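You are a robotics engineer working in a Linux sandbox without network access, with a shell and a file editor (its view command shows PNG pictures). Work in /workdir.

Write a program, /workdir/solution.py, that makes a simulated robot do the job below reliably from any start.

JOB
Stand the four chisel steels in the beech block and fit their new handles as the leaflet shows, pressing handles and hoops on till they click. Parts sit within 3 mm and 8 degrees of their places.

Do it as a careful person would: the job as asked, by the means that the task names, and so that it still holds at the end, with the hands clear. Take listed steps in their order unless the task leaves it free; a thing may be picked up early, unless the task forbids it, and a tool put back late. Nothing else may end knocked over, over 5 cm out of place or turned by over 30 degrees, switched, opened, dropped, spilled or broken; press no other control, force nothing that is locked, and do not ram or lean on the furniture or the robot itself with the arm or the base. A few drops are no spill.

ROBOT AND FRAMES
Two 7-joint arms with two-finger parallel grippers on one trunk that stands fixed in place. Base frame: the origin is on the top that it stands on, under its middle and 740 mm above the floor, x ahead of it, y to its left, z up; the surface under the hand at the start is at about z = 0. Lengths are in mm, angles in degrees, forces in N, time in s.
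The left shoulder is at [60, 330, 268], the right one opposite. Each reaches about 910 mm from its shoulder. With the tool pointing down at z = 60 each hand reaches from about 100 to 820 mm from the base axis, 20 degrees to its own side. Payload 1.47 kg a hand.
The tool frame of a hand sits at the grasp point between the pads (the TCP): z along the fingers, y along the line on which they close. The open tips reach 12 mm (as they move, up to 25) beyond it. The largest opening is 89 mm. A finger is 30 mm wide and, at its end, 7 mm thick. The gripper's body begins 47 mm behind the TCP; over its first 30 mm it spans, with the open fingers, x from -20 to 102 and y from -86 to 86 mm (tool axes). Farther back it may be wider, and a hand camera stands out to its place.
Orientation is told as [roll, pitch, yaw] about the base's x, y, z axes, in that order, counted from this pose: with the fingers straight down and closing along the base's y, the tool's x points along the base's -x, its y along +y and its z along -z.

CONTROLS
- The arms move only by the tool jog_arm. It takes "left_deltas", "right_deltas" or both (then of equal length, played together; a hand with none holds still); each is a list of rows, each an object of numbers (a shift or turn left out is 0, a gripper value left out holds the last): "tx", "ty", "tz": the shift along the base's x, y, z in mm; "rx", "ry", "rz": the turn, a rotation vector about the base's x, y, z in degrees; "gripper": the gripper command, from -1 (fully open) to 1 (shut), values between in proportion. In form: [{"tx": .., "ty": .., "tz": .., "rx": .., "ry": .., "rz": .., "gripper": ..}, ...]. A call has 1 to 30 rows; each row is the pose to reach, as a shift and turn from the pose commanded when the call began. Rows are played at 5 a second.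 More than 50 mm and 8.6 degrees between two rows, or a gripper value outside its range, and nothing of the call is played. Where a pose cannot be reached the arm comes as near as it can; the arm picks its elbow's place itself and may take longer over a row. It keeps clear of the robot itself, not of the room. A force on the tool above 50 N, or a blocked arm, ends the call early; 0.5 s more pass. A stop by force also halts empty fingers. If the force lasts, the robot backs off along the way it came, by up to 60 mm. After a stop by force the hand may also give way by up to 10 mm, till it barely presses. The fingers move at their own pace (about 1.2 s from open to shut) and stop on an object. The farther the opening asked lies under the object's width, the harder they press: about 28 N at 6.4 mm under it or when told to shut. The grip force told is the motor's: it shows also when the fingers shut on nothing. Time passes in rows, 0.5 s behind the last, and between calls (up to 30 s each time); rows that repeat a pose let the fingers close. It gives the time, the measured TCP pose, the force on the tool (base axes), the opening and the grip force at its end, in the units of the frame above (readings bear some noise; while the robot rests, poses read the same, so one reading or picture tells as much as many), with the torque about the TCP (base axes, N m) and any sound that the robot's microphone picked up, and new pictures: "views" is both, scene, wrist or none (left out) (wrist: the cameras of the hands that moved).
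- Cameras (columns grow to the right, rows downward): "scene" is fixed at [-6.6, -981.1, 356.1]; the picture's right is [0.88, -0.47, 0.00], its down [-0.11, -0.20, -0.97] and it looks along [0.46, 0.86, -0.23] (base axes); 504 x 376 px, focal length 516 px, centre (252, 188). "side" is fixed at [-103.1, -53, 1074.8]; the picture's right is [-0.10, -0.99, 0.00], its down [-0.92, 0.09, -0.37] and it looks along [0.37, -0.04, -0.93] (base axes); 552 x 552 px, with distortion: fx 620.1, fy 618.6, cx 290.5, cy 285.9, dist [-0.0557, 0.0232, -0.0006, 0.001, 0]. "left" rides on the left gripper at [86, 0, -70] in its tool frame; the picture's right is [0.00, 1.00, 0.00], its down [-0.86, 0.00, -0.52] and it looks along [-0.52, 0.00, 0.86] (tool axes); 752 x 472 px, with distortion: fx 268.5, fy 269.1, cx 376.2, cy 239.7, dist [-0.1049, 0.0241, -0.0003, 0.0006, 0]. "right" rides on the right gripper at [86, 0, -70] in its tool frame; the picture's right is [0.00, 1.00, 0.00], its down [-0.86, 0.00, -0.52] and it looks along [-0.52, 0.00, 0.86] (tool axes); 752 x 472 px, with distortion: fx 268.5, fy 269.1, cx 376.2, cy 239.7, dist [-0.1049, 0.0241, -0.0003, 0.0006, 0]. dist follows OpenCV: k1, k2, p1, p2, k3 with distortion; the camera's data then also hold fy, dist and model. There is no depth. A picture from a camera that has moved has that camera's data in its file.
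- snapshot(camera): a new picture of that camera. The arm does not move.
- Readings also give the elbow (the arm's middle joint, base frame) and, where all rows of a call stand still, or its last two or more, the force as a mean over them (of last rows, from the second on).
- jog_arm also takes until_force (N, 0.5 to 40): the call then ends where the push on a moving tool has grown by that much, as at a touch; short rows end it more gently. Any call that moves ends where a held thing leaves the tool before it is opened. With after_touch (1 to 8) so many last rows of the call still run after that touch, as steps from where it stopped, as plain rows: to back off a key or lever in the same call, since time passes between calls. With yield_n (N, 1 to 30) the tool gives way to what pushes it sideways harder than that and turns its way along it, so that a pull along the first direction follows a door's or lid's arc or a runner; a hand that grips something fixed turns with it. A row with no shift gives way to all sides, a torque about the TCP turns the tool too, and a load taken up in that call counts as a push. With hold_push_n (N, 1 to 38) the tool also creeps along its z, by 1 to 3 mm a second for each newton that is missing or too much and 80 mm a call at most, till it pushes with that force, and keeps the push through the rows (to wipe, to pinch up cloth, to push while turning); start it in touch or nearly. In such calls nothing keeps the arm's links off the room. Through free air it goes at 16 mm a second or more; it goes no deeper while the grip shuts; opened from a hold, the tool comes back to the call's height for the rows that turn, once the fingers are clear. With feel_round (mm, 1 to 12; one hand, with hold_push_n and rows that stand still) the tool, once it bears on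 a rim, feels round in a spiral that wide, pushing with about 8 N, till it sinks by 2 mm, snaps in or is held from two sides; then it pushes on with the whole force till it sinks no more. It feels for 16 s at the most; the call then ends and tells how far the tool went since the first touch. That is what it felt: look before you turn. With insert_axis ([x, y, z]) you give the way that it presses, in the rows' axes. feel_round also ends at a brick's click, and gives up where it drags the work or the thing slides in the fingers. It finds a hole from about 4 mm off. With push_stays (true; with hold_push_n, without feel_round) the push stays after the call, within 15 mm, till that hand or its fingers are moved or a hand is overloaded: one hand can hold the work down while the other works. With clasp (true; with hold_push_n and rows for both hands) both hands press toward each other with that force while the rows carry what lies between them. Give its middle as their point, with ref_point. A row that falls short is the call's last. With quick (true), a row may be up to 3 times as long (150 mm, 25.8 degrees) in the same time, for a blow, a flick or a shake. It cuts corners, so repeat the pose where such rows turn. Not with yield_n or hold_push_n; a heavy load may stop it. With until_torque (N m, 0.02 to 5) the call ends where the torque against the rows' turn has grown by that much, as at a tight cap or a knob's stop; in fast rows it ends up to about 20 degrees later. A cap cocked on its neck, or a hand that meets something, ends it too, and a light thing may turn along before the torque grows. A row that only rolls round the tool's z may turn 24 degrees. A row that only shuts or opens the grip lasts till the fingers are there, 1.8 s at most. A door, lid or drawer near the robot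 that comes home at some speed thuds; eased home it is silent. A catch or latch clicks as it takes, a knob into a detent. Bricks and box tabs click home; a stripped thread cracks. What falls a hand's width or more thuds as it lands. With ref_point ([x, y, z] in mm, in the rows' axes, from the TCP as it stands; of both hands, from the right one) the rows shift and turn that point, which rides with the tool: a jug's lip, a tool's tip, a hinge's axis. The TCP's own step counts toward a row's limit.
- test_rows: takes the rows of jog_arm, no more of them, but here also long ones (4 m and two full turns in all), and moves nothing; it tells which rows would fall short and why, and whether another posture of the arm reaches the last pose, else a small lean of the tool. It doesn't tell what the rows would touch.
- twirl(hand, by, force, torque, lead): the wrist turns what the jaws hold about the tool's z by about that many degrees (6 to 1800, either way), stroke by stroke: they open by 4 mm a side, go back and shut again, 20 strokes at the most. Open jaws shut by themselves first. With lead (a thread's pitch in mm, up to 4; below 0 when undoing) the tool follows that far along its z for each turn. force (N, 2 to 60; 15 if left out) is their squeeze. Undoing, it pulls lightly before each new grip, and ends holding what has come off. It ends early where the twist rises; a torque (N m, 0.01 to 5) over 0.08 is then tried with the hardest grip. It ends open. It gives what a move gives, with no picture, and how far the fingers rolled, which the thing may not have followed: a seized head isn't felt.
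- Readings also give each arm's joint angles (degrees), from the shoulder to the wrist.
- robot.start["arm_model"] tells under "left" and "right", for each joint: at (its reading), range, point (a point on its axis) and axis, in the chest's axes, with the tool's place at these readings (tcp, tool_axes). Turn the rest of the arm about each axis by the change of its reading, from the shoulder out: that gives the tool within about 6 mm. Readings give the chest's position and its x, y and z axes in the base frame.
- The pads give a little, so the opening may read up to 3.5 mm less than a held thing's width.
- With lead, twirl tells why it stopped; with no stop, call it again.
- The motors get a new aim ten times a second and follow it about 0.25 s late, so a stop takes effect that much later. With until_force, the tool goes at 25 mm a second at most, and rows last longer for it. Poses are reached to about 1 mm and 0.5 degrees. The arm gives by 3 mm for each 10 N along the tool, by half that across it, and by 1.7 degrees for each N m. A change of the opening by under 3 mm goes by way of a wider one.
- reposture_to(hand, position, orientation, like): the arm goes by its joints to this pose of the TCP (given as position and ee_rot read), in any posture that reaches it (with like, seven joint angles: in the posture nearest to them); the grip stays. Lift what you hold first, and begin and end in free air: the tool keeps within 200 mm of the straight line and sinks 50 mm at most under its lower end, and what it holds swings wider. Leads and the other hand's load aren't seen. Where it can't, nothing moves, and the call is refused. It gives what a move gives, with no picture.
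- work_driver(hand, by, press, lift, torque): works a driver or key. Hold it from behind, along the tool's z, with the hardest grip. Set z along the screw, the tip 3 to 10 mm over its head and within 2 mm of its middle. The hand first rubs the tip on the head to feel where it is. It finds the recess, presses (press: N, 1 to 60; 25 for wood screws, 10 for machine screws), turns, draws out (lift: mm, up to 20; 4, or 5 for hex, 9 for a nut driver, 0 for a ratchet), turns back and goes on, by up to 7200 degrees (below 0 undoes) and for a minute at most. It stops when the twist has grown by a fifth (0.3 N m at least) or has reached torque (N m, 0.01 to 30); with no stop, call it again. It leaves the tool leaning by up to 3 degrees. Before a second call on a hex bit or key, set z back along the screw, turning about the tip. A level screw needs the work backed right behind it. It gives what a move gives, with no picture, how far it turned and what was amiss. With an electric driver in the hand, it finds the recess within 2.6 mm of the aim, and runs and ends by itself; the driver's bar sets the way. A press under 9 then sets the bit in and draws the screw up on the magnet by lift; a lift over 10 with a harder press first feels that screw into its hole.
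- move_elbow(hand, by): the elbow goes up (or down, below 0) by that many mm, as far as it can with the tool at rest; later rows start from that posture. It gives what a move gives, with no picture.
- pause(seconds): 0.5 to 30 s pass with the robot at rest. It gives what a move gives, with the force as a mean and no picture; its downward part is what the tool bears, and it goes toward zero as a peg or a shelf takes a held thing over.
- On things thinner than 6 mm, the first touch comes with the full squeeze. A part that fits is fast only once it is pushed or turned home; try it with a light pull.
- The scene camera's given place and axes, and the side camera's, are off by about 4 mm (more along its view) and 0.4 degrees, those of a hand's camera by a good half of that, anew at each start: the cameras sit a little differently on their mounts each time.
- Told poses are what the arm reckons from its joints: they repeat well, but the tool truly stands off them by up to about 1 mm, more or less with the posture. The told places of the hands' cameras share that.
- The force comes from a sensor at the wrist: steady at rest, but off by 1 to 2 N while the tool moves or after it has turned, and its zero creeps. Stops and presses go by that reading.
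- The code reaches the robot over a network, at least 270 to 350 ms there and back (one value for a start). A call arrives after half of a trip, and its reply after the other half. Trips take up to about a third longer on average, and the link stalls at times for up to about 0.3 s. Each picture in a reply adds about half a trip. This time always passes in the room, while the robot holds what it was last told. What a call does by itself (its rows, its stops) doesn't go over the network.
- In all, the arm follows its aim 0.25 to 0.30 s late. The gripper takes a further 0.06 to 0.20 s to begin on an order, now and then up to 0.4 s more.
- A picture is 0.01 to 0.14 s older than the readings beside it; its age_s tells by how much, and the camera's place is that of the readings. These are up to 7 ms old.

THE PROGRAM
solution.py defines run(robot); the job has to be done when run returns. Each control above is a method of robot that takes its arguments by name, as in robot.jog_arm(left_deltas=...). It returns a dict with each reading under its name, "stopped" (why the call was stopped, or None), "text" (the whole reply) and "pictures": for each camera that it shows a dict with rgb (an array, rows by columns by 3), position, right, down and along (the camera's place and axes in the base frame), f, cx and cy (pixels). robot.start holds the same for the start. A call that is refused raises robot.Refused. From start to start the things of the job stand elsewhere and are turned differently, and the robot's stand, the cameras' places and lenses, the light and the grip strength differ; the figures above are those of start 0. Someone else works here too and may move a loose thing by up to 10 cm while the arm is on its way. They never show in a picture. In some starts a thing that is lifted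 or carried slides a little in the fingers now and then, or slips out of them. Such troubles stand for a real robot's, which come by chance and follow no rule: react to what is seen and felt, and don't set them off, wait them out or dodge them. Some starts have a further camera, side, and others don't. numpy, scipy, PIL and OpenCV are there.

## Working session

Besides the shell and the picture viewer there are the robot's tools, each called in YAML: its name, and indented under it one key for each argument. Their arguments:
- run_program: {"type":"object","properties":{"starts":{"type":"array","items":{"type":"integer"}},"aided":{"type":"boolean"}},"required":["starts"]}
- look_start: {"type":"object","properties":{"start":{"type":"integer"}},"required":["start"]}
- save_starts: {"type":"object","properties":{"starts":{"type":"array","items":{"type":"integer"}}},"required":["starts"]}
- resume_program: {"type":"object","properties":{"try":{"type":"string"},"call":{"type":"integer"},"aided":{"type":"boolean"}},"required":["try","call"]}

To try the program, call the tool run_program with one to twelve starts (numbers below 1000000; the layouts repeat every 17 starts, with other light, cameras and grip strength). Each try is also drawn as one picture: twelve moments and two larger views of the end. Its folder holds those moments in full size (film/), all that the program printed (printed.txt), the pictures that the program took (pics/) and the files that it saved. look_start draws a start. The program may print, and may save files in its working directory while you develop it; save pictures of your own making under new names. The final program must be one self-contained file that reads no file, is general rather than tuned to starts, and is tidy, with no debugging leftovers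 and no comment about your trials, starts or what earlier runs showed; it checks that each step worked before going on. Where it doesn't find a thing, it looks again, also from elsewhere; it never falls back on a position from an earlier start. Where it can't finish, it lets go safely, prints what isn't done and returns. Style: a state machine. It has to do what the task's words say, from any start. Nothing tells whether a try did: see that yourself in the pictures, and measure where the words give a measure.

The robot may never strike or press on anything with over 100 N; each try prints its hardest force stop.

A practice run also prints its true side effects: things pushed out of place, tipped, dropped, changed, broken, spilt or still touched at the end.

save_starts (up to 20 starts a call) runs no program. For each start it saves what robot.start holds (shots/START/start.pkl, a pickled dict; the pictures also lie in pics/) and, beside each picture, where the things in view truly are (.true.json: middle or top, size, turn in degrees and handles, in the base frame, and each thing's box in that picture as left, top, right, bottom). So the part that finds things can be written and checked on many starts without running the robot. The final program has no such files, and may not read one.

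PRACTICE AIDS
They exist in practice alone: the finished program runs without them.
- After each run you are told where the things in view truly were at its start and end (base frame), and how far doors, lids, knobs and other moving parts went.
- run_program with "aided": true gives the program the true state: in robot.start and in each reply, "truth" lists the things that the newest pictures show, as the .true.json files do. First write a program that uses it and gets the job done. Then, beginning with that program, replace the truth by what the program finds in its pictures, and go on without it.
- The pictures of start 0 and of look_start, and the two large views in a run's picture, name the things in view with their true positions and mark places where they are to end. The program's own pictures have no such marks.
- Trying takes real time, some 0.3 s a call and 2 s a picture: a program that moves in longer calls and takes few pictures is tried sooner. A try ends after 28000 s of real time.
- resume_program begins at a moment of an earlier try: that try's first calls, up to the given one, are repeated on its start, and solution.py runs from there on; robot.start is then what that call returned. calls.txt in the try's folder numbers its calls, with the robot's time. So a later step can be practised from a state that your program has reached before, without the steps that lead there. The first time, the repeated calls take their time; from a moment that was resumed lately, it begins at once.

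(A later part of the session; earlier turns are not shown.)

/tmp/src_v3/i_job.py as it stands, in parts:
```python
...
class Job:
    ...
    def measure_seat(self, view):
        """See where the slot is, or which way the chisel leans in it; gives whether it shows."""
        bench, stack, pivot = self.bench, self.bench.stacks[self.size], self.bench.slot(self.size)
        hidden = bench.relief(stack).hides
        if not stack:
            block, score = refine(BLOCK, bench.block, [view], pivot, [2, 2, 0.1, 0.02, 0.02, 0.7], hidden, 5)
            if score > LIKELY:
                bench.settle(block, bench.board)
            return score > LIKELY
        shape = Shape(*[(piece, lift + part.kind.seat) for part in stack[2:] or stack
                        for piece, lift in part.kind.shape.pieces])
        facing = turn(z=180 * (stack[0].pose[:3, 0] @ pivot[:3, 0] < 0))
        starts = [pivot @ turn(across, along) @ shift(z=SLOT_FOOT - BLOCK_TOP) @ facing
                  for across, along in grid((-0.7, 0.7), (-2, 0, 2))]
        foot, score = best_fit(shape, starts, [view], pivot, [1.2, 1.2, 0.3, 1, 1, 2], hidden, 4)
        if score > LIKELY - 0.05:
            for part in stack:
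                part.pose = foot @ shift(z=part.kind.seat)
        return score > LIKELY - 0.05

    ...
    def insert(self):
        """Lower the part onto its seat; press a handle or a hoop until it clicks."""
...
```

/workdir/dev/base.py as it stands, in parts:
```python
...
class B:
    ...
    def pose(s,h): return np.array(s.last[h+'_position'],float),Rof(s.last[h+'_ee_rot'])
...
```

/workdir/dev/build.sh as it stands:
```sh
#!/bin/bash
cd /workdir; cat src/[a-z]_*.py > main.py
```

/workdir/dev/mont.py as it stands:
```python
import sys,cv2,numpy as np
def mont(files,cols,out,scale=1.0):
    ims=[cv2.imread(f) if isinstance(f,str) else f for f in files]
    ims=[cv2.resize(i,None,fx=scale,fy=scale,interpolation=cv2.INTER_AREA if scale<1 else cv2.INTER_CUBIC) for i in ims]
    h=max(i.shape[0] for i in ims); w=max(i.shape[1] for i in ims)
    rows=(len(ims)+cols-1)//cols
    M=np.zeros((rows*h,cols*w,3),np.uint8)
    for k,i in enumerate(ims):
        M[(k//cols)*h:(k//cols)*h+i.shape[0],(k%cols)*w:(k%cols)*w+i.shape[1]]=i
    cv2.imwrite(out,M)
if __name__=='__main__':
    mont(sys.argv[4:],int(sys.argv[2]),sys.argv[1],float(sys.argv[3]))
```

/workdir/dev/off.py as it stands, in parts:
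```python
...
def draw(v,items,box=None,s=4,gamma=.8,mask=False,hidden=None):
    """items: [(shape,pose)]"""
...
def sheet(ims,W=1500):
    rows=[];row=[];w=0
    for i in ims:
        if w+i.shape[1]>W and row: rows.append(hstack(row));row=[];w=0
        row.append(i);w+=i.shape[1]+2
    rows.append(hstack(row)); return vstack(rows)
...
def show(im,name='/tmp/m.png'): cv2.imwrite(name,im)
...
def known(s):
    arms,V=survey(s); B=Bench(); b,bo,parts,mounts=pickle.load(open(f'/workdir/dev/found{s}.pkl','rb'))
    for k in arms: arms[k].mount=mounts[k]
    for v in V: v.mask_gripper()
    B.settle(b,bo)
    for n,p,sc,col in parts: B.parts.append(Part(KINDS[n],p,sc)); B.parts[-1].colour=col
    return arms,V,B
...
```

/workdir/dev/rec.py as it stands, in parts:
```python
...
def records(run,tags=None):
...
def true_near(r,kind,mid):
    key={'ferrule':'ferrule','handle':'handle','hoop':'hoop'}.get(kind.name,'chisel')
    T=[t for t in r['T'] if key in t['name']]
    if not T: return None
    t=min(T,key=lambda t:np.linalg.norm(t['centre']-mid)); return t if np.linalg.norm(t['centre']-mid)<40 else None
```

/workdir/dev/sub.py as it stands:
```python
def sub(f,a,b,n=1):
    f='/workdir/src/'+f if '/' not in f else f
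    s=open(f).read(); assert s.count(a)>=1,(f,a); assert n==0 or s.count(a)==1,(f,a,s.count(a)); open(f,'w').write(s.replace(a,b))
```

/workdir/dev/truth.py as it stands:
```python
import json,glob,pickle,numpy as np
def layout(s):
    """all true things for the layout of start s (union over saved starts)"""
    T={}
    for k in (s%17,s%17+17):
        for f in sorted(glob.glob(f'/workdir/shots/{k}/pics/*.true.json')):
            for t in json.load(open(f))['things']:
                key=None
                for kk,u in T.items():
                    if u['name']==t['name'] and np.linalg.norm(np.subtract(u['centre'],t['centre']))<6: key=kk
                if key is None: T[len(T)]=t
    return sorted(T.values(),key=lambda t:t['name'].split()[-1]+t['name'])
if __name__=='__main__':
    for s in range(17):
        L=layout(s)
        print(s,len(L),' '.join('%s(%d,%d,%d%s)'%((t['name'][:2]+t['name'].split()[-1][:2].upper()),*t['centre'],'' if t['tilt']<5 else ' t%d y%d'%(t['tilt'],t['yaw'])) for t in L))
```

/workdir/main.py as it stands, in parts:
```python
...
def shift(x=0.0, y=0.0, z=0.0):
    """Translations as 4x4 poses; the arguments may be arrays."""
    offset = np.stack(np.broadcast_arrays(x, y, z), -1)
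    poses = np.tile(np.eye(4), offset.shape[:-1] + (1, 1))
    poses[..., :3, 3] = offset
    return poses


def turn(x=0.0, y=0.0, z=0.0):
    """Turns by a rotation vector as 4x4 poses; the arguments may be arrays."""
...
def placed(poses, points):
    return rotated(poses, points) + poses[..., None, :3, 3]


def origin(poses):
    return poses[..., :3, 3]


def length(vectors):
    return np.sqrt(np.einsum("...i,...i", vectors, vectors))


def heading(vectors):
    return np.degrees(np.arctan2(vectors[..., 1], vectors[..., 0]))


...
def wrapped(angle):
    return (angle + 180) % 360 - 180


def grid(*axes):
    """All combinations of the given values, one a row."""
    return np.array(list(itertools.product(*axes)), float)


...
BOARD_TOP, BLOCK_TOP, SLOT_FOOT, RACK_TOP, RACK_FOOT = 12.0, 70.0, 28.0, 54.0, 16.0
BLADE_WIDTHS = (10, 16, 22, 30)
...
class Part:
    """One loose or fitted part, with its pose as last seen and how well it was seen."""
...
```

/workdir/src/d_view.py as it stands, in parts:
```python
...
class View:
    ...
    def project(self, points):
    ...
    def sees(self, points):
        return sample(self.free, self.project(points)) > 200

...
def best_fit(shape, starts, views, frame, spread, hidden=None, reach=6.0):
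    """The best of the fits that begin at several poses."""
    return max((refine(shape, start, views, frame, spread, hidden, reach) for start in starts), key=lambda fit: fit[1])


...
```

View /tmp/m.png

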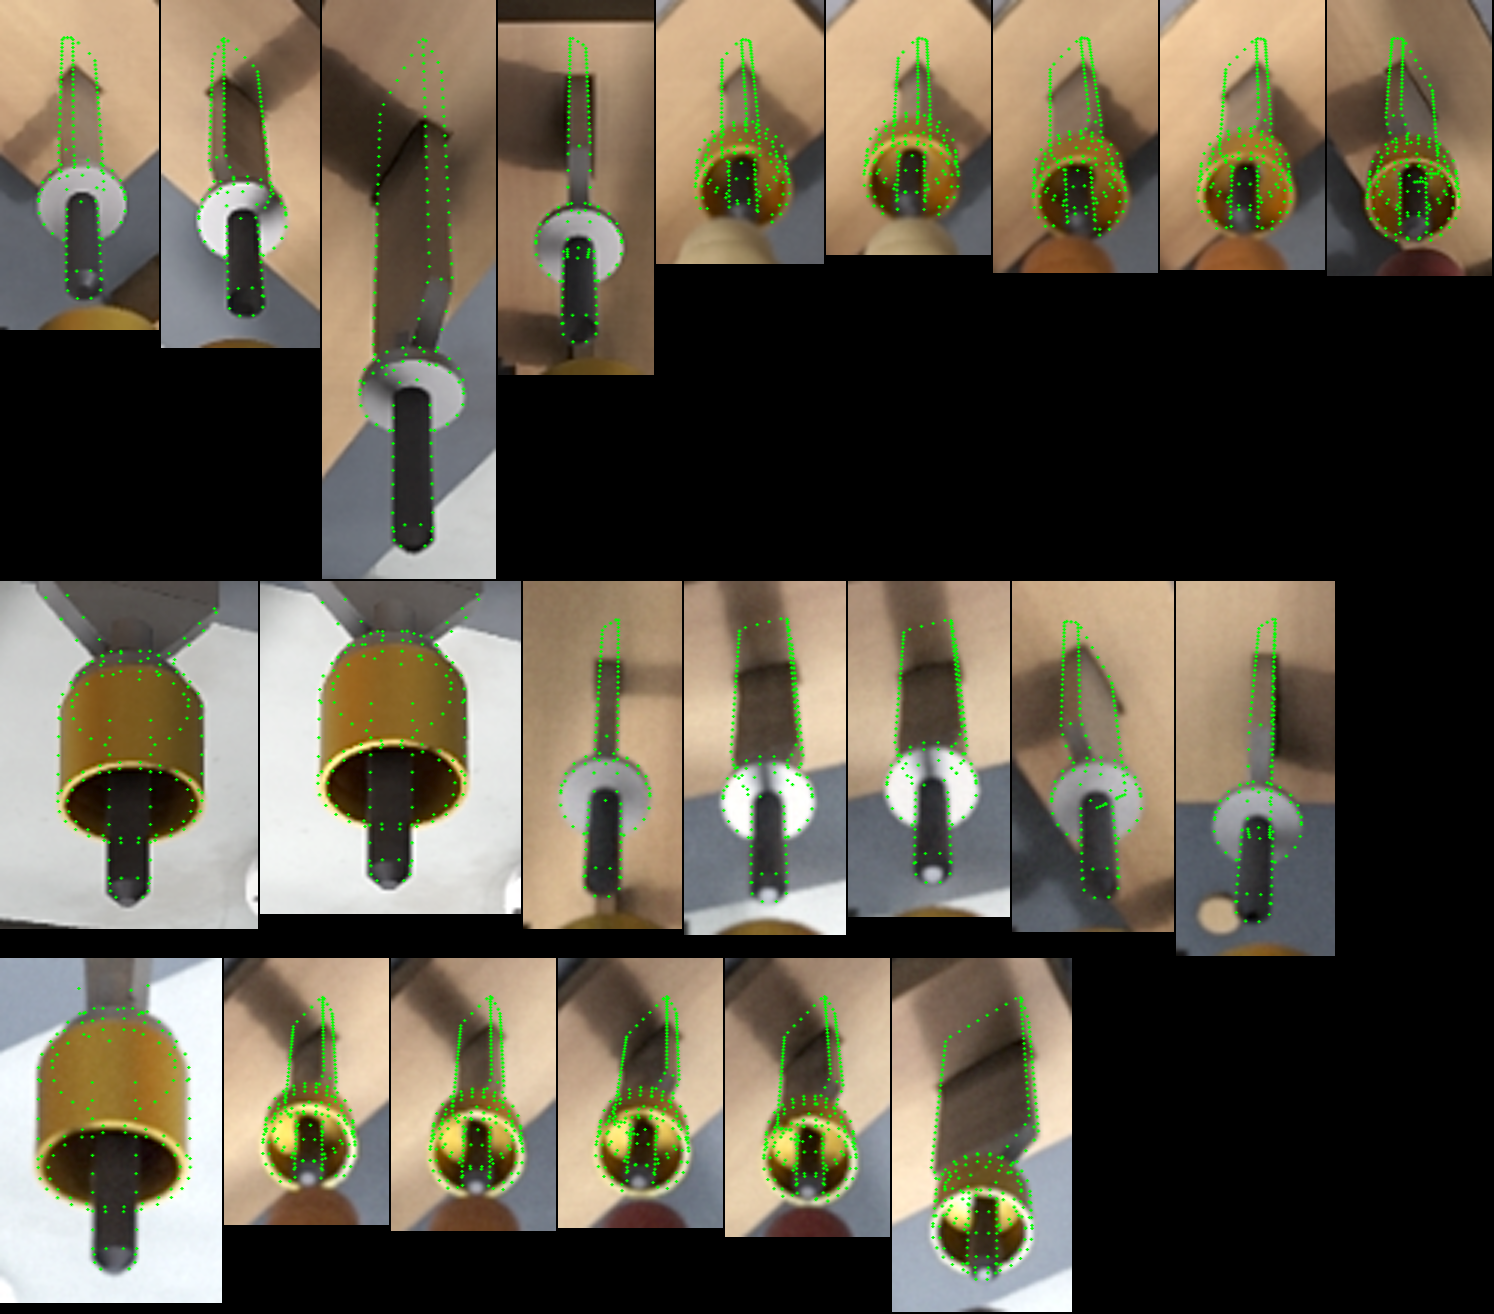

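```bash
cd /workdir; sed -i 's/for across, along in grid((-0.7, 0.7), (-2, 0, 2))\]/for across, along in grid([0], range(-2, 3))]/' src/i_job.py; python - <<'E'
import sys; sys.path.insert(0,'dev')
from sub import sub
sub('i_job.py','''        starts = [pivot @ turn(across, along) @ shift(z=SLOT_FOOT - BLOCK_TOP) @ facing
                  for across, along in grid([0], range(-2, 3))]
        foot, score = best_fit(shape, starts, [view], pivot, [1.2, 1.2, 0.3, 1, 1, 2], hidden, 4)''','''        starts = pivot @ turn(y=np.arange(-2, 3)) @ shift(z=SLOT_FOOT - BLOCK_TOP) @ facing
        foot, score = best_fit(shape, starts, [view], pivot, [1.2, 1.2, 0.3, 1, 1, 2], hidden, 5)''')
E
bash dev/build.sh; grep -v "^   #" runs/018_start3/log.txt | cut -c1-150 | sed -n '1,125p'
```

```text
#0 t0 survey
    found 10 (467,234,1)0.55 16 (387,314,0)0.61 22 (467,314,1)0.56 han(293,-238,0)0.74 han(218,-109,0)0.73 han(473,-371,0)0.68 han(443,-261,0)0.64 fer
#35 t69 locate 10 mm steel [467.1 234.3  87.5] -> slot 0
    fit 10 mm steel 1 0.66 [467.2 234.2  87.1] d [ 0.  -0.1 -0.5] lean 1 TRUE[1.8 0.8 0.9] t1 y-90 my y-89
    plan 10 mm steel left 0.5 fit +1 +0 w 6.6 22.6
    fit 10 mm steel 1 0.53 [467.2 234.2  87.1] d [-0. -0. -0.] lean 1 TRUE[1.8 0.8 0.9] t1 y-90 my y-90
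    held 0.62 [0.9 0.4 0.1] [-0.1  1.4 -0.7] TRUE[0.9 0.2 1. ] t0 y-90 my y-90
    measure_seat 0.90 [-0.6  0.5 -0. ] [ 0. -0. -0.]
    check 0.58 [ -1.2  -0.3 -41.2] axis [ 1.9 -0.1] TRUE[ 1.1  0.4 -0.4] t2 y-90
#55 t140 locate 16 mm steel [387.2 314.2  87.6] -> slot 1
    fit 16 mm steel 1 0.66 [386.6 313.8  87.1] d [-0.6 -0.4 -0.5] lean 0 TRUE[2.4 1.2 0.9] t1 y-90 my y-91
    plan 16 mm steel left 0.3 fit +0 +0 w 6.6 22.6
    fit 16 mm steel 1 0.57 [386.5 314.5  87.1] d [-0.   0.8  0. ] lean 1 TRUE[2.5 0.5 0.9] t1 y-90 my y-91
    held 0.70 [ 1.2  0.6 -0. ] [ 0.1 -0.2  0.3] TRUE[3.5 1.2 0.9] t0 y-89 my y-90
    measure_seat 0.91 [-0.6 -0.5 -0. ] [ 0. -0. -0.]
    check 0.54 [ -1.2   0.3 -41.6] axis [ 1.7 -0. ] TRUE[1.8 0.1 0.1] t1 y-90
#72 t175 locate 22 mm steel [467.3 314.5  87.6] -> slot 2
    fit 22 mm steel 1 0.63 [467.1 313.8  87.1] d [-0.2 -0.7 -0.5] lean 1 TRUE[1.9 1.2 0.9] t1 y-90 my y-92
    plan 22 mm steel left 0.4 fit +0 +0 w 6.6 22.6
    fit 22 mm steel 1 0.52 [466.8 314.3  87.1] d [-0.4  0.6 -0. ] lean 1 TRUE[2.2 0.7 0.9] t1 y-90 my y-89
    held 0.68 [ 0.1  0.5 -0. ] [-0.1 -0.2  0.9] TRUE[3.6 1.  1.4] t0 y-88 my y-89
    measure_seat 0.91 [-0.4  0.2 -0. ] [-0. -0. -0.]
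    check 0.57 [ -0.    0.3 -41.9] axis [ 0.2 -0.1] TRUE[1.7 1.1 0.4] t1 y-89
#89 t212 locate 30 mm steel [248.2  95.8  19.5] -> slot 3
    fit 30 mm steel 1 0.54 [246.9  95.8  19.9] d [-1.3 -0.1  0.3] lean 88 TRUE[2.1 0.2 0.1] t89 y-148
    fit 30 mm steel 2 0.66 [246.5  95.7  19.2] d [-0.4 -0.  -0.6] lean 88 TRUE[2.5 0.3 0.8] t89 y-148
    orient 30 mm steel lean 88  conv 0.00 -> 0.03 TRUE[2.5 0.3 0.8] t89 y-148
    plan 30 mm steel right 16.0 PARK [441.1 -59.5  13. ] -16 -13 w 30 46
    held 0.66 [ 0.5  0.7 -0.2] [1.3 0.7 0.5] TRUE[-0.5 -1.   0.5] t86 y167 my y-189
#112 t267 locate 30 mm steel [459.7   9.8  18.1] -> slot 3
    fit 30 mm steel 1 0.49 [457.3   8.3  18.4] d [-2.4 -1.6  0.4] lean 85 TRUE[1.7 0.7 0.6] t86 y165
    fit 30 mm steel 2 0.54 [459.    8.   16.4] d [ 1.7 -0.3 -2. ] lean 89 TRUE[-0.   1.   2.6] t86 y165
    orient 30 mm steel lean 89  conv 0.03 -> 0.06 TRUE[-0.   1.   2.6] t86 y165
    plan 30 mm steel right 10.6 PARK [449.6 -12.   13.1] +1 +4 w 30 46
    held 0.58 [ 2.6  0.4 -0.3] [0.1 2.4 3.1] TRUE[-0.5  0.4 -0.2] t84 y180 my y-153
#136 t326 locate 30 mm steel [449.6  59.8  18.1] -> slot 3
    fit 30 mm steel 1 0.52 [448.1  59.3  18.4] d [-1.5 -0.5  0.3] lean 85 TRUE[0.9 0.7 0.6] t86 y180
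    fit 30 mm steel 2 0.58 [447.7  59.1  19.2] d [-0.4 -0.2  0.8] lean 86 TRUE[ 1.3  0.9 -0.2] t86 y180
    orient 30 mm steel lean 86 FLIPPED conv 0.06 -> 0.01 TRUE[ 1.1  1.5 -0.5] t86 y180
    plan 30 mm steel left 10.4 PARK [441.1 -59.5  13.7] -3 -4 w 30 46
    held 0.63 [-0.1  0.9  0.3] [-0.3  0.3  0.2] TRUE[ 1.8 -0.  -0.1] t86 y166 my y-14
#157 t375 locate 30 mm steel [459.7   9.8  18.8] -> slot 3
    fit 30 mm steel 1 0.52 [460.3   9.3  17.8] d [ 0.5 -0.5 -1. ] lean 86 TRUE[ 1.7 -0.3  1.2] t86 y164
    fit 30 mm steel 2 0.61 [462.2   8.6  17.6] d [ 1.9 -0.7 -0.2] lean 88 TRUE[-0.2  0.4  1.4] t86 y164
    orient 30 mm steel lean 89 FLIPPED conv 0.01 -> 0.04 TRUE[-0.5  0.9  3.3] t86 y164
    plan 30 mm steel right 10.6 PARK [449.6 -12.   13.1] +1 +4 w 30 46
    held 0.56 [ 4.3  0.4 -0. ] [-0.2  1.   0.2] TRUE[-1.   1.6 -1.1] t83 y180 my y-177
#179 t423 locate 30 mm steel [449.6  59.8  18.1] -> slot 3
    fit 30 mm steel 1 0.53 [448.1  61.5  18.5] d [-1.4  1.7  0.4] lean 85 TRUE[0.9 0.5 0.5] t86 y-180
    fit 30 mm steel 2 0.58 [447.8  61.2  19.2] d [-0.3 -0.3  0.7] lean 86 TRUE[ 1.2  0.8 -0.2] t86 y-180
    orient 30 mm steel lean 86  conv 0.04 -> 0.03 TRUE[ 1.2  0.8 -0.2] t86 y-180
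    plan 30 mm steel left 7.7 fit +41 -44 w 6.6 22.6
    held 0.69 [3.3 0.7 0.1] [-0.2 -1.7  0.9] TRUE[ 3.9  0.8 -0.1] t1 y-89 my y-89
    measure_seat 0.89 [-0.3 -0.4  0. ] [ 0. -0. -0.]
    held 0.69 [3.9 0.6 0.2] [-0.2 -1.8  0.9] TRUE[4.1 1.3 1. ] t0 y-90 my y-89
    measure_seat 0.89 [-0. -0.  0.] [ 0. -0. -0.]
    check 0.73 [ -0.5  -0.6 -41.3] axis [1. 0.] TRUE[ 2.3  1.2 -0.1] t1 y-90
#202 t479 locate ferrule [426.1 364.7  20.1] -> slot 0
    fit ferrule 1 0.75 [425.8 364.   19.8] d [-0.3 -0.7 -0.3] lean 0 TRUE[1.2 1.  0.2] t0
    fit ferrule 2 0.73 [425.5 364.5  19.8] d [-0.3  0.5  0. ] lean 0 TRUE[1.5 0.5 0.2] t0
    orient ferrule lean 0  conv 0.00 -> 0.36 TRUE[1.5 0.5 0.2] t0
    plan ferrule left 0.8 fit +0 +1 w 23 39
    fit ferrule 1 0.77 [425.5 364.7  19.8] d [-0.   0.2 -0. ] lean 0 TRUE[1.5 0.3 0.2] t0
    held 0.61 [-0.1  0.2  0.1] [ 0.6  0.3 -0. ] TRUE[0.5 0.4 0.3] t2
    measure_seat 0.57 [  0.3  -0.1 -41.9] axis [1.8 0.4] TRUE[0.9 0.2 0.3] t2 y-90
    check 0.53 [ 4.2  1.7 69.4] axis [3.1 0.9] TRUE[ 0.8 -0.2  0.9] t2
#221 t519 locate ferrule [490.4 109.1  19.9] -> slot 1
    fit ferrule 1 0.72 [489.6 108.6  19.4] d [-0.7 -0.5 -0.5] lean 0 TRUE[1.4 0.4 0.6] t0
    fit ferrule 2 0.71 [489.3 108.   19.5] d [-0.3 -0.6  0.1] lean 0 TRUE[1.7 1.  0.5] t0
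    orient ferrule lean 0  conv 0.00 -> 0.36 TRUE[1.7 1.  0.5] t0
    plan ferrule left 0.8 fit +0 -1 w 23 39
    fit ferrule 1 0.66 [489.3 107.8  19.4] d [-0.  -0.2 -0.1] lean 0 TRUE[1.7 1.2 0.6] t0
    held 0.54 [ 0.6  0.1 -0.1] [0.1 0.1 0. ] TRUE[2.2 1.4 0.9] t2
    measure_seat 0.61 [  0.2   0.5 -42. ] axis [ 1.3 -0.2] TRUE[1.5 0.4 0.5] t1 y-90
    check 0.57 [ 3.8  0.1 70.3] axis [2.6 0.1] TRUE[1.1 1.5 0.1] t2
#240 t557 locate ferrule [216.2 328.5  20. ] -> slot 2
    fit ferrule 1 0.70 [215.6 327.9  19.5] d [-0.6 -0.6 -0.5] lean 0 TRUE[1.4 1.1 0.5] t0
    fit ferrule 2 0.68 [215.3 328.1  19.5] d [-0.3  0.2  0. ] lean 0 TRUE[1.7 0.9 0.5] t0
    orient ferrule lean 0  conv 0.00 -> 0.41 TRUE[1.7 0.9 0.5] t0
    plan ferrule left 4.6 fit -30 -30 w 23 39
    fit ferrule 1 0.65 [214.6 328.1  19.5] d [-0.7  0.  -0. ] lean 0 TRUE[2.4 0.9 0.5] t0
    held 0.69 [0.3 0.9 0. ] [ 0.2 -0.  -0. ] TRUE[ 2.8 -0.4  0.7] t0
    measure_seat 0.65 [ -0.6   1.2 -41.9] axis [ 0.3 -0.5] TRUE[2.4 0.  0.4] t0 y-90
    check 0.61 [-0.3  0.6 70. ] axis [ 0.1 -0.3] TRUE[ 2.4 -0.8  0.5] t0
#260 t596 locate ferrule [524.6 242.6  13.9] -> slot 3
    fit ferrule 1 0.59 [524.6 242.4  13.3] d [ 0.  -0.2 -0.6] lean 37 TRUE[1.4 0.6 0.7] t39
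    fit ferrule 2 0.66 [524.7 242.6  13.1] d [ 0.1  0.2 -0.2] lean 38 TRUE[1.3 0.4 0.9] t39
    orient ferrule lean 38  conv 0.00 -> 0.30 TRUE[1.3 0.4 0.9] t39
    plan ferrule left 13.2 PARK [459.4  99.8  11.4] +8 -30 w 23 39
    held 0.61 [ 2.3  0.4 -0. ] [-0.1  0.5  0. ] TRUE[ 0.8 -1.6  1. ] t2
#279 t636 locate ferrule [459.4  99.8  19.4] -> slot 3
    fit ferrule 1 0.73 [458.3  97.5  19.4] d [-1.1 -2.3 -0. ] lean 0 TRUE[1.7 0.5 0.6] t0
    fit ferrule 2 0.66 [457.4  97.4  19.4] d [-0.9 -0.1  0. ] lean 0 TRUE[2.6 0.6 0.6] t0
    orient ferrule lean 0  conv 0.30 -> 0.49 TRUE[2.6 0.6 0.6] t0
    plan ferrule left 0.8 fit +0 +0 w 23 39
    fit ferrule 1 0.73 [457.3  97.6  19.4] d [-0.2  0.2 -0. ] lean 0 TRUE[2.7 0.4 0.6] t0
    held 0.52 [-0.4  1.1 -0.1] [ 0.1 -0.5  0. ] TRUE[ 1.6 -0.   0.7] t1
    measure_seat 0.61 [  0.3   0.8 -42. ] axis [ 0.7 -0.3] TRUE[1.9 0.1 0.5] t1 y-90
    check 0.53 [-0.6  0.3 69.8] axis [-0.2 -0.3] TRUE[ 1.6 -0.6  0.7] t0
#298 t670 locate handle [ 443.8 -261.2   68.9] -> slot 0
    fit handle 1 0.67 [ 443.4 -261.9   68. ] d [-0.4 -0.7 -0.9] lean 0 TRUE[-0.4  0.9  1. ] t0
    plan handle right 0.1 fit +0 +1 w 31.6 47.6
    fit handle 1 0.59 [ 443.5 -262.1   68. ] d [ 0.1 -0.2  0. ] lean 0 TRUE[-0.5  1.1  1. ] t0
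    held 0.60 [-0.8 -0.2 -0.2] [-0.2 -0.6 -0. ] TRUE[-0.3  0.6 -0.2] t2
    measure_seat 0.38 [ -0.9  -0.1 -41.9] axis [2.9 0.6] TRUE[0.2 0.5 0.4] t2
    held 0.61 [-0.7 -0.3 -0.2] [-0.2 -0.6  0. ] TRUE[-0.1  0.8  0. ] t3
    measure_seat 0.36 [ -0.9   0.  -41.9] axis [2.8 0.7] TRUE[0.6 0.2 0.4] t2
#318 t718 locate handle [ 218.3 -109.5   68.7] -> slot 1
    fit handle 1 0.64 [ 219.  -109.6   68. ] d [ 0.6 -0.1 -0.7] lean 0 TRUE[-1.   0.6  1. ] t0
    plan handle right 0.9 fit +0 +1 w 31.6 47.6
    fit handle 1 0.70 [ 219.  -109.5   68. ] d [ 0.  0. -0.] lean 0 TRUE[-1.   0.5  1. ] t0
    held 0.59 [ 2.1 -0.1  0.3] [0.6 0.5 0. ] TRUE[-2.4  2.5  2.2] t1
    LOOSE 0.64 [ 0.6 -0.1  1.6] [ 0.6 -0.1 -0. ] TRUE[-1.4  1.4  0.9] t1
    measure_seat 0.43 [ -0.5   1.1 -41.9] axis [ 2.9 -0.2] TRUE[-0.2  1.1  0.5] t2
    held 0.63 [2.1 0.1 0.3] [ 0.6  0.3 -0. ] TRUE[-2.   2.2  1.4] t2
    measure_seat 0.43 [ -0.7  -0.1 -41.9] axis [3.  0.5] TRUE[-0.2  0.7  0.5] t2
#337 t756 locate handle [ 293.9 -238.6   68.6] -> slot 2
    fit handle 1 0.66 [ 293.6 -238.8   67.9] d [-0.4 -0.2 -0.8] lean 0 TRUE[-0.6  0.8  1.1] t0
    plan handle left 1.0 fit +0 +0 w 31.6 47.6
    fit handle 1 0.72 [ 291.7 -237.7   67.9] d [-1.8  1.1  0. ] lean 0 TRUE[ 1.3 -0.3  1.1] t0
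    held 0.63 [1.9 0.7 0.2] [-0.6  0.4 -0. ] TRUE[ 0.9 -1.8  1.9] t1
    LOOSE 0.71 [0.5 0.8 1.5] [-0.6 -0.1 -0. ] TRUE[ 1.6 -0.7  0.6] t1
    measure_seat 0.51 [  0.2   0.5 -42. ] axis [ 0.  -0.3] TRUE[ 1.9 -0.2  0.5] t0
#358 t805 locate handle [ 473.1 -371.1   68.5] -> slot 3
    fit handle 1 0.73 [ 472.2 -371.8   67.9] d [-0.9 -0.8 -0.7] lean 0 TRUE[-0.2  0.8  1.1] t0
```

```bash
cd /workdir/dev; cat > t_bev.py <<'E'
from rec import *
ims=[]
for run in sys.argv[1:]:
  for r in records(run,['orient']):
    if not r['K'].is_steel: continue
    v=r['V'][-1]; P=r['pose']; w=BLADE_WIDTHS[r['K'].size]
    px=v.project(placed(P,grid((-3,3),(-w/2-4,w/2+4),(-6,30)))); lo=px.min(0).astype(int)-4; hi=px.max(0).astype(int)+4
    im=draw(v,[],box=(*np.maximum(lo,0),*hi),s=4); t=true_near(r,r['K'],Part(r['K'],P).middle)
    cv2.putText(im,'%d %s y%d'%(r['n'],'UP' if P[2,0]<0 else 'down',t['yaw']),(2,14),0,.5,(0,0,255),1,cv2.LINE_AA); ims.append(im)
    print(r['n'],t,heading(P[:3,2]))
show(sheet(ims,1500))
E
python t_bev.py 018_start3 018_start5; grep -h "plan 30" ../runs/018_start5/log.txt
```

```text
93 {'name': 'broadest chisel steel', 'centre': [249.0, 96.0, 20.0], 'size': [30.0, 19.0, 144.0], 'yaw': -148.0, 'tilt': 89, 'foot_top_z': [5.0, 36.0]} 122.32602975858252
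120 {'name': 'broadest chisel steel', 'centre': [459.0, 9.0, 19.0], 'size': [30.0, 19.0, 144.0], 'yaw': 165.0, 'tilt': 86, 'foot_top_z': [4.0, 33.0]} 74.39334712591346
142 {'name': 'broadest chisel steel', 'centre': [449.0, 60.0, 19.0], 'size': [30.0, 19.0, 144.0], 'yaw': 180.0, 'tilt': 86, 'foot_top_z': [4.0, 33.0]} 89.84794287000436
163 {'name': 'broadest chisel steel', 'centre': [462.0, 9.0, 19.0], 'size': [30.0, 19.0, 144.0], 'yaw': 164.0, 'tilt': 86, 'foot_top_z': [4.0, 33.0]} 73.75471815939834
185 {'name': 'broadest chisel steel', 'centre': [449.0, 62.0, 19.0], 'size': [30.0, 19.0, 144.0], 'yaw': -180.0, 'tilt': 86, 'foot_top_z': [4.0, 33.0]} 90.46079208901278
97 {'name': 'broadest chisel steel', 'centre': [234.0, -37.0, 16.0], 'size': [30.0, 19.0, 144.0], 'yaw': -51.0, 'tilt': 94, 'foot_top_z': [1.0, 31.0]} -141.59753605742935
116 {'name': 'broadest chisel steel', 'centre': [460.0, -39.0, 19.0], 'size': [30.0, 19.0, 144.0], 'yaw': -180.0, 'tilt': 86, 'foot_top_z': [4.0, 33.0]} 90.03935753336802
135 {'name': 'broadest chisel steel', 'centre': [470.0, -91.0, 19.0], 'size': [30.0, 19.0, 144.0], 'yaw': -165.0, 'tilt': 86, 'foot_top_z': [4.0, 33.0]} 105.06818820426805
154 {'name': 'broadest chisel steel', 'centre': [460.0, -40.0, 19.0], 'size': [30.0, 19.0, 144.0], 'yaw': -180.0, 'tilt': 86, 'foot_top_z': [4.0, 33.0]} 90.26583518726079
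173 {'name': 'broadest chisel steel', 'centre': [470.0, -90.0, 19.0], 'size': [30.0, 19.0, 144.0], 'yaw': -165.0, 'tilt': 86, 'foot_top_z': [4.0, 33.0]} 104.93283493662531
192 {'name': 'broadest chisel steel', 'centre': [461.0, -40.0, 19.0], 'size': [30.0, 19.0, 144.0], 'yaw': -180.0, 'tilt': 86, 'foot_top_z': [4.0, 33.0]} 90.19838120758943
211 {'name': 'broadest chisel steel', 'centre': [471.0, -90.0, 19.0], 'size': [30.0, 19.0, 144.0], 'yaw': -165.0, 'tilt': 86, 'foot_top_z': [4.0, 33.0]} 105.17129191140697
230 {'name': 'broadest chisel steel', 'centre': [460.0, -40.0, 19.0], 'size': [30.0, 19.0, 144.0], 'yaw': -180.0, 'tilt': 86, 'foot_top_z': [4.0, 33.0]} 90.28548853532925
249 {'name': 'broadest chisel steel', 'centre': [471.0, -90.0, 19.0], 'size': [30.0, 19.0, 144.0], 'yaw': -165.0, 'tilt': 86, 'foot_top_z': [4.0, 33.0]} 104.64510684286142
    plan 30 mm steel right 11.7 PARK [ 460.5 -112.3   13. ] -2 +4 w 30 46
    plan 30 mm steel right 10.7 PARK [ 489.1 -159.8   13.6] -3 -4 w 30 46
    plan 30 mm steel right 10.7 PARK [ 460.5 -112.3   13.7] -4 -4 w 30 46
    plan 30 mm steel right 10.7 PARK [ 489.1 -159.8   13.6] -3 -4 w 30 46
    plan 30 mm steel right 10.7 PARK [ 460.5 -112.3   13.7] -4 -4 w 30 46
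    plan 30 mm steel right 10.7 PARK [ 489.1 -159.8   13.6] -3 -4 w 30 46
    plan 30 mm steel right 10.7 PARK [ 460.5 -112.3   13.7] -4 -4 w 30 46
    plan 30 mm steel right 10.9 PARK [ 489.1 -159.8   13.6] -4 -4 w 30 46
    plan 30 mm steel right 7.7 fit +40 -44 w 6.6 22.6
```

View /tmp/m.png

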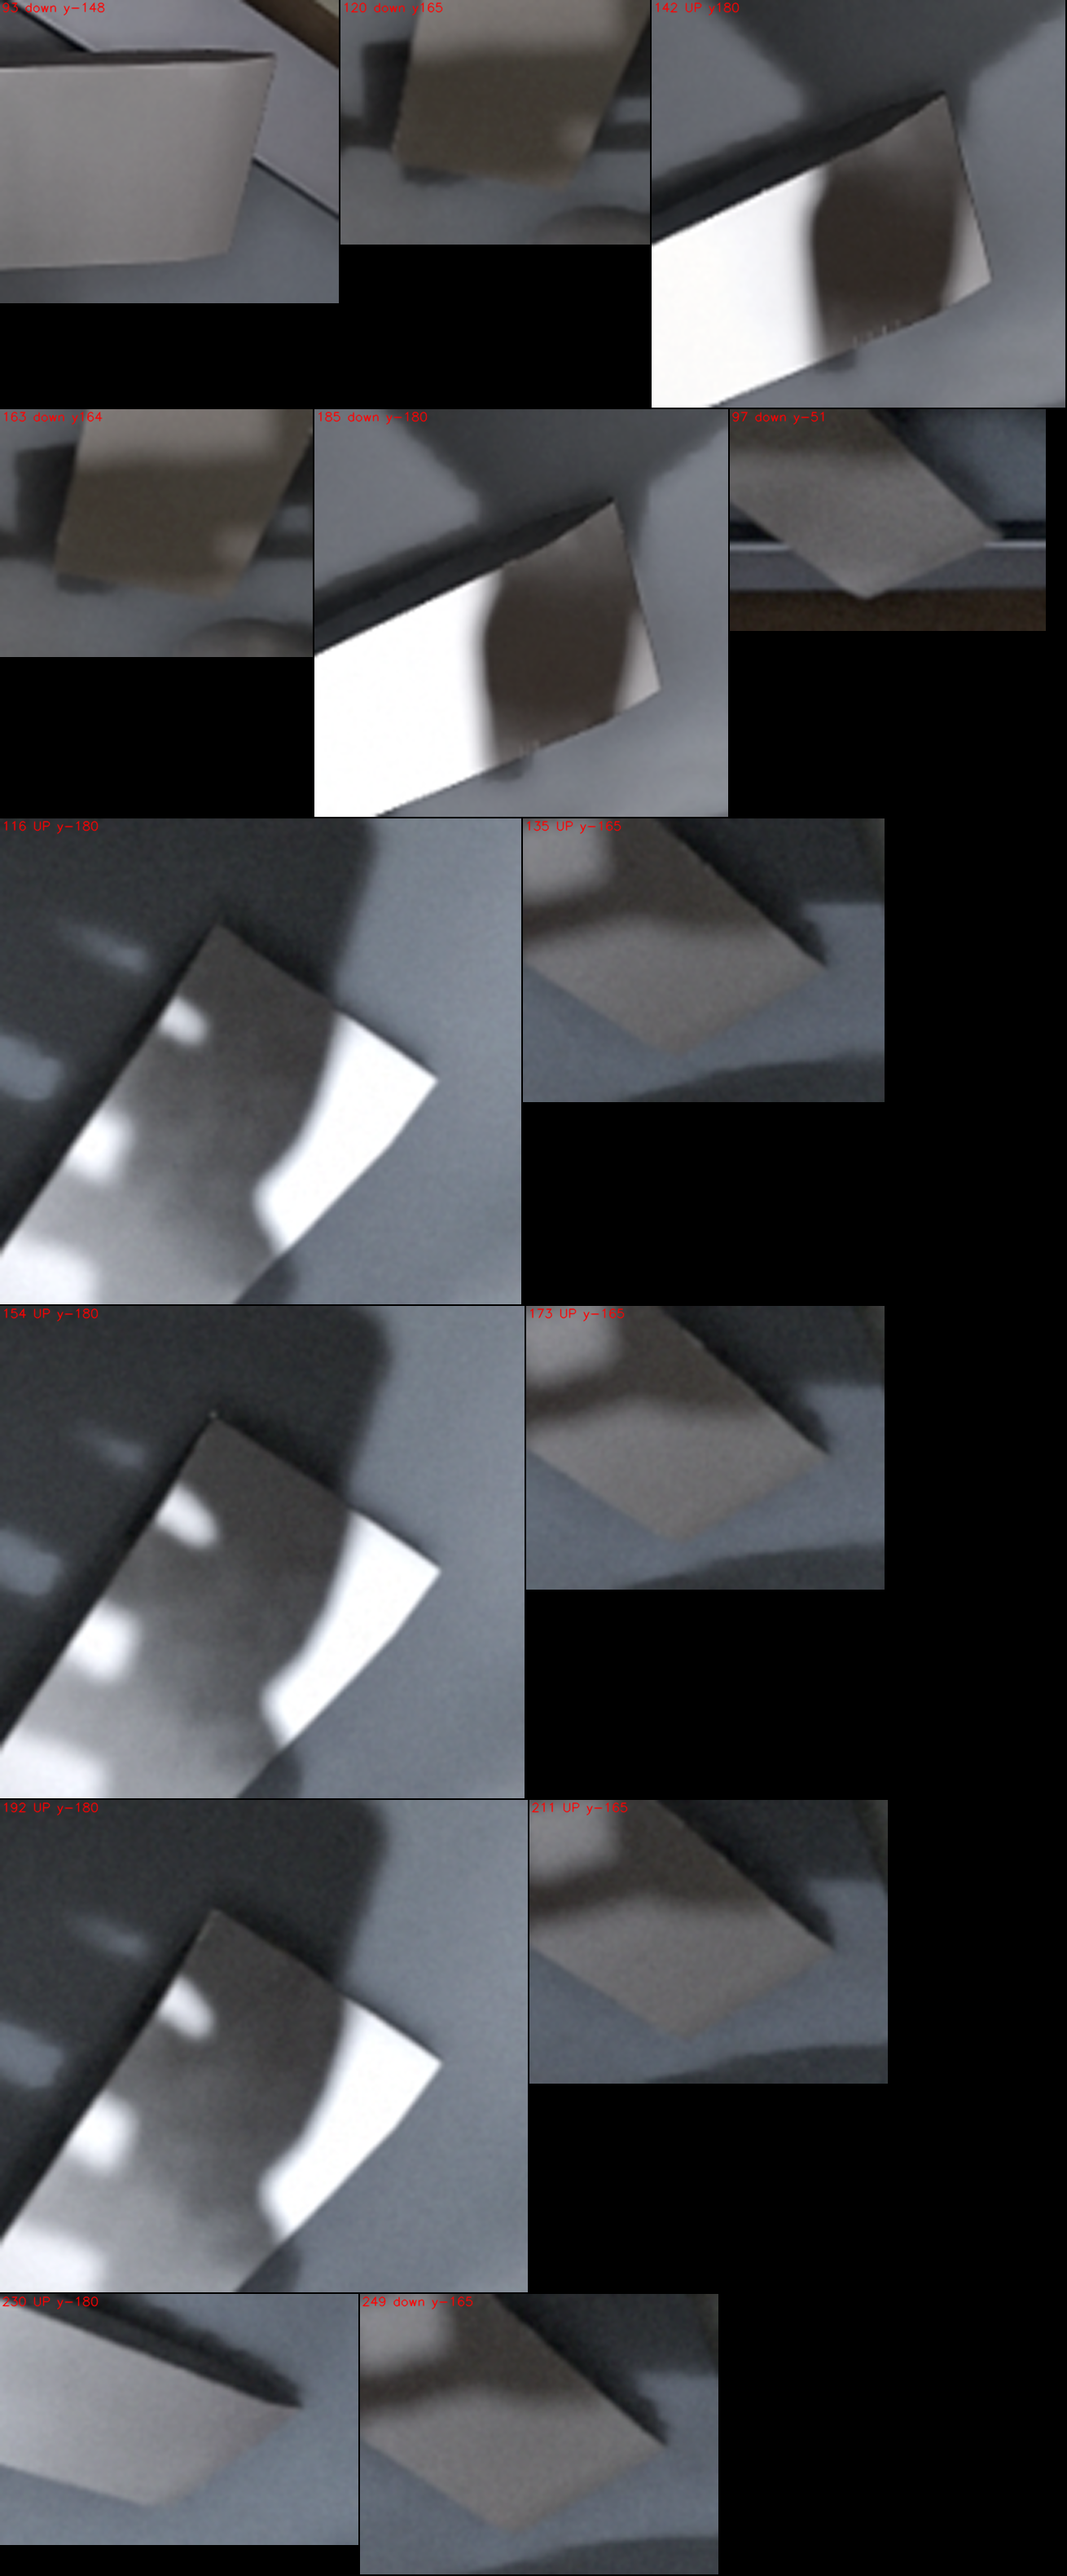

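```bash
cd /workdir/dev; cat > t_bev2.py <<'E'
from off import *
ims=[]
for s in range(34,51):
    arms,V,B=known(s)
    for p in B.parts:
        if p.kind.is_steel and not p.upright:
            t=min([t for t in layout(s) if 'chisel steel' in t['name']],key=lambda t:length(np.array(t['centre'])-p.middle))
            cls=wrapped(t['yaw']-heading(p.pose[:3,2])); print(s%17,p.kind.name,t['centre'],t['tilt'],'cls %.0f'%cls,'my x up %.2f'%p.pose[2,0])
            w=BLADE_WIDTHS[p.kind.size]; tip=origin(p.pose)
            def q(v):
                d=v.eye-tip; return v.sees(placed(p.pose,grid((-3,3),(-w/2,w/2),(0,20)))).all()*abs(d@p.pose[:3,1])/length(d)**2
            v=max(V,key=q)
            px=v.project(placed(p.pose,grid((-3,3),(-w/2-4,w/2+4),(-6,30)))); lo=px.min(0).astype(int)-2; hi=px.max(0).astype(int)+2
            im=draw(v,[],box=(*np.maximum(lo,0),*hi),s=6); cv2.putText(im,'%d cls%.0f'%(s%17,cls),(2,14),0,.5,(0,0,255),1,cv2.LINE_AA); ims.append(im)
show(sheet(ims,1400))
E
python t_bev2.py
```

```text
0 30 mm steel [483.0, 26.0, 19.0] 86 cls 90 my x up -1.00
1 30 mm steel [458.0, 86.0, 19.0] 86 cls 90 my x up 1.00
2 30 mm steel [506.0, 377.0, 17.0] 78 cls 91 my x up -0.98
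3 30 mm steel [249.0, 96.0, 20.0] 89 cls 90 my x up -0.94
4 30 mm steel [423.0, 187.0, 19.0] 86 cls 90 my x up 1.00
5 30 mm steel [234.0, -37.0, 16.0] 94 cls 90 my x up 1.00
6 30 mm steel [217.0, 154.0, 15.0] 90 cls 90 my x up 1.00
7 30 mm steel [502.0, 301.0, 10.0] 90 cls 89 my x up -0.86
8 30 mm steel [405.0, 484.0, 12.0] 93 cls -90 my x up 1.00
9 30 mm steel [434.0, 217.0, 21.0] 89 cls 90 my x up 1.00
10 30 mm steel [457.0, 272.0, 19.0] 86 cls 88 my x up 1.00
11 30 mm steel [220.0, 314.0, 19.0] 86 cls 90 my x up -1.00
12 30 mm steel [441.0, 238.0, 19.0] 86 cls 90 my x up 1.00
13 30 mm steel [487.0, 29.0, 19.0] 86 cls 89 my x up -1.00
14 30 mm steel [161.0, -141.0, 15.0] 90 cls 90 my x up -1.00
15 30 mm steel [318.0, 277.0, 21.0] 89 cls 90 my x up 0.94
16 30 mm steel [569.0, 433.0, 7.0] 86 cls -90 my x up 1.00
```

View /tmp/m.png

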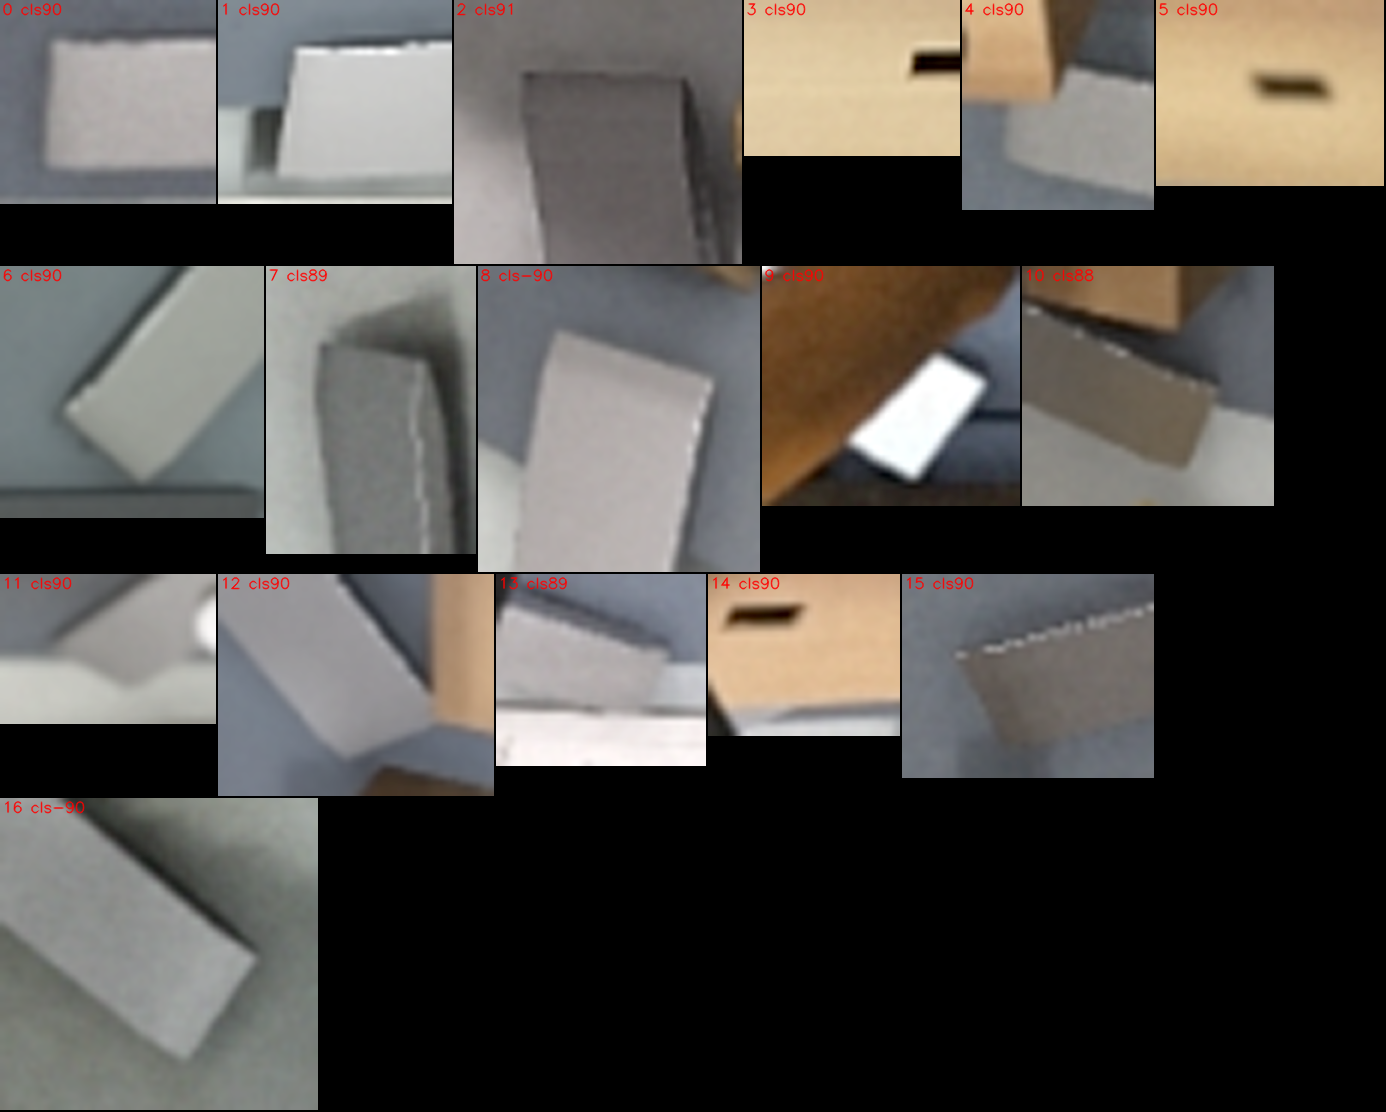

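```bash
cd /workdir; ls dev pics /tmp/*.png 2>/dev/null | head -80; cat start0/pics/000_left.true.json 2>/dev/null | head -c 600
```

```text
/tmp/a.png
/tmp/b.png
/tmp/c.png
/tmp/m.png
/tmp/m1.png
/tmp/m2.png
/tmp/m3.png

dev:
__pycache__
base.py
build.sh
dbg.py
dims.py
found34.pkl
found35.pkl
found36.pkl
found37.pkl
found38.pkl
found39.pkl
found40.pkl
found41.pkl
found42.pkl
found43.pkl
found44.pkl
found45.pkl
found46.pkl
found47.pkl
found48.pkl
found49.pkl
found50.pkl
geo.py
hooks.py
ls_truth.py
mont.py
off.py
plot.py
rec.py
rect.py
sub.py
t_b2.py
t_bev.py
t_bev2.py
t_block.py
t_coll.py
t_coll2.py
t_coll3.py
t_cov.py
t_d2.py
t_d3.py
t_dim1.py
t_find.py
t_find2.py
t_gate.py
t_miss.py
t_plan.py
t_route.py
t_seat.py
t_seat2.py
t_seat3.py
truth.py
wrapper.py

pics:
```

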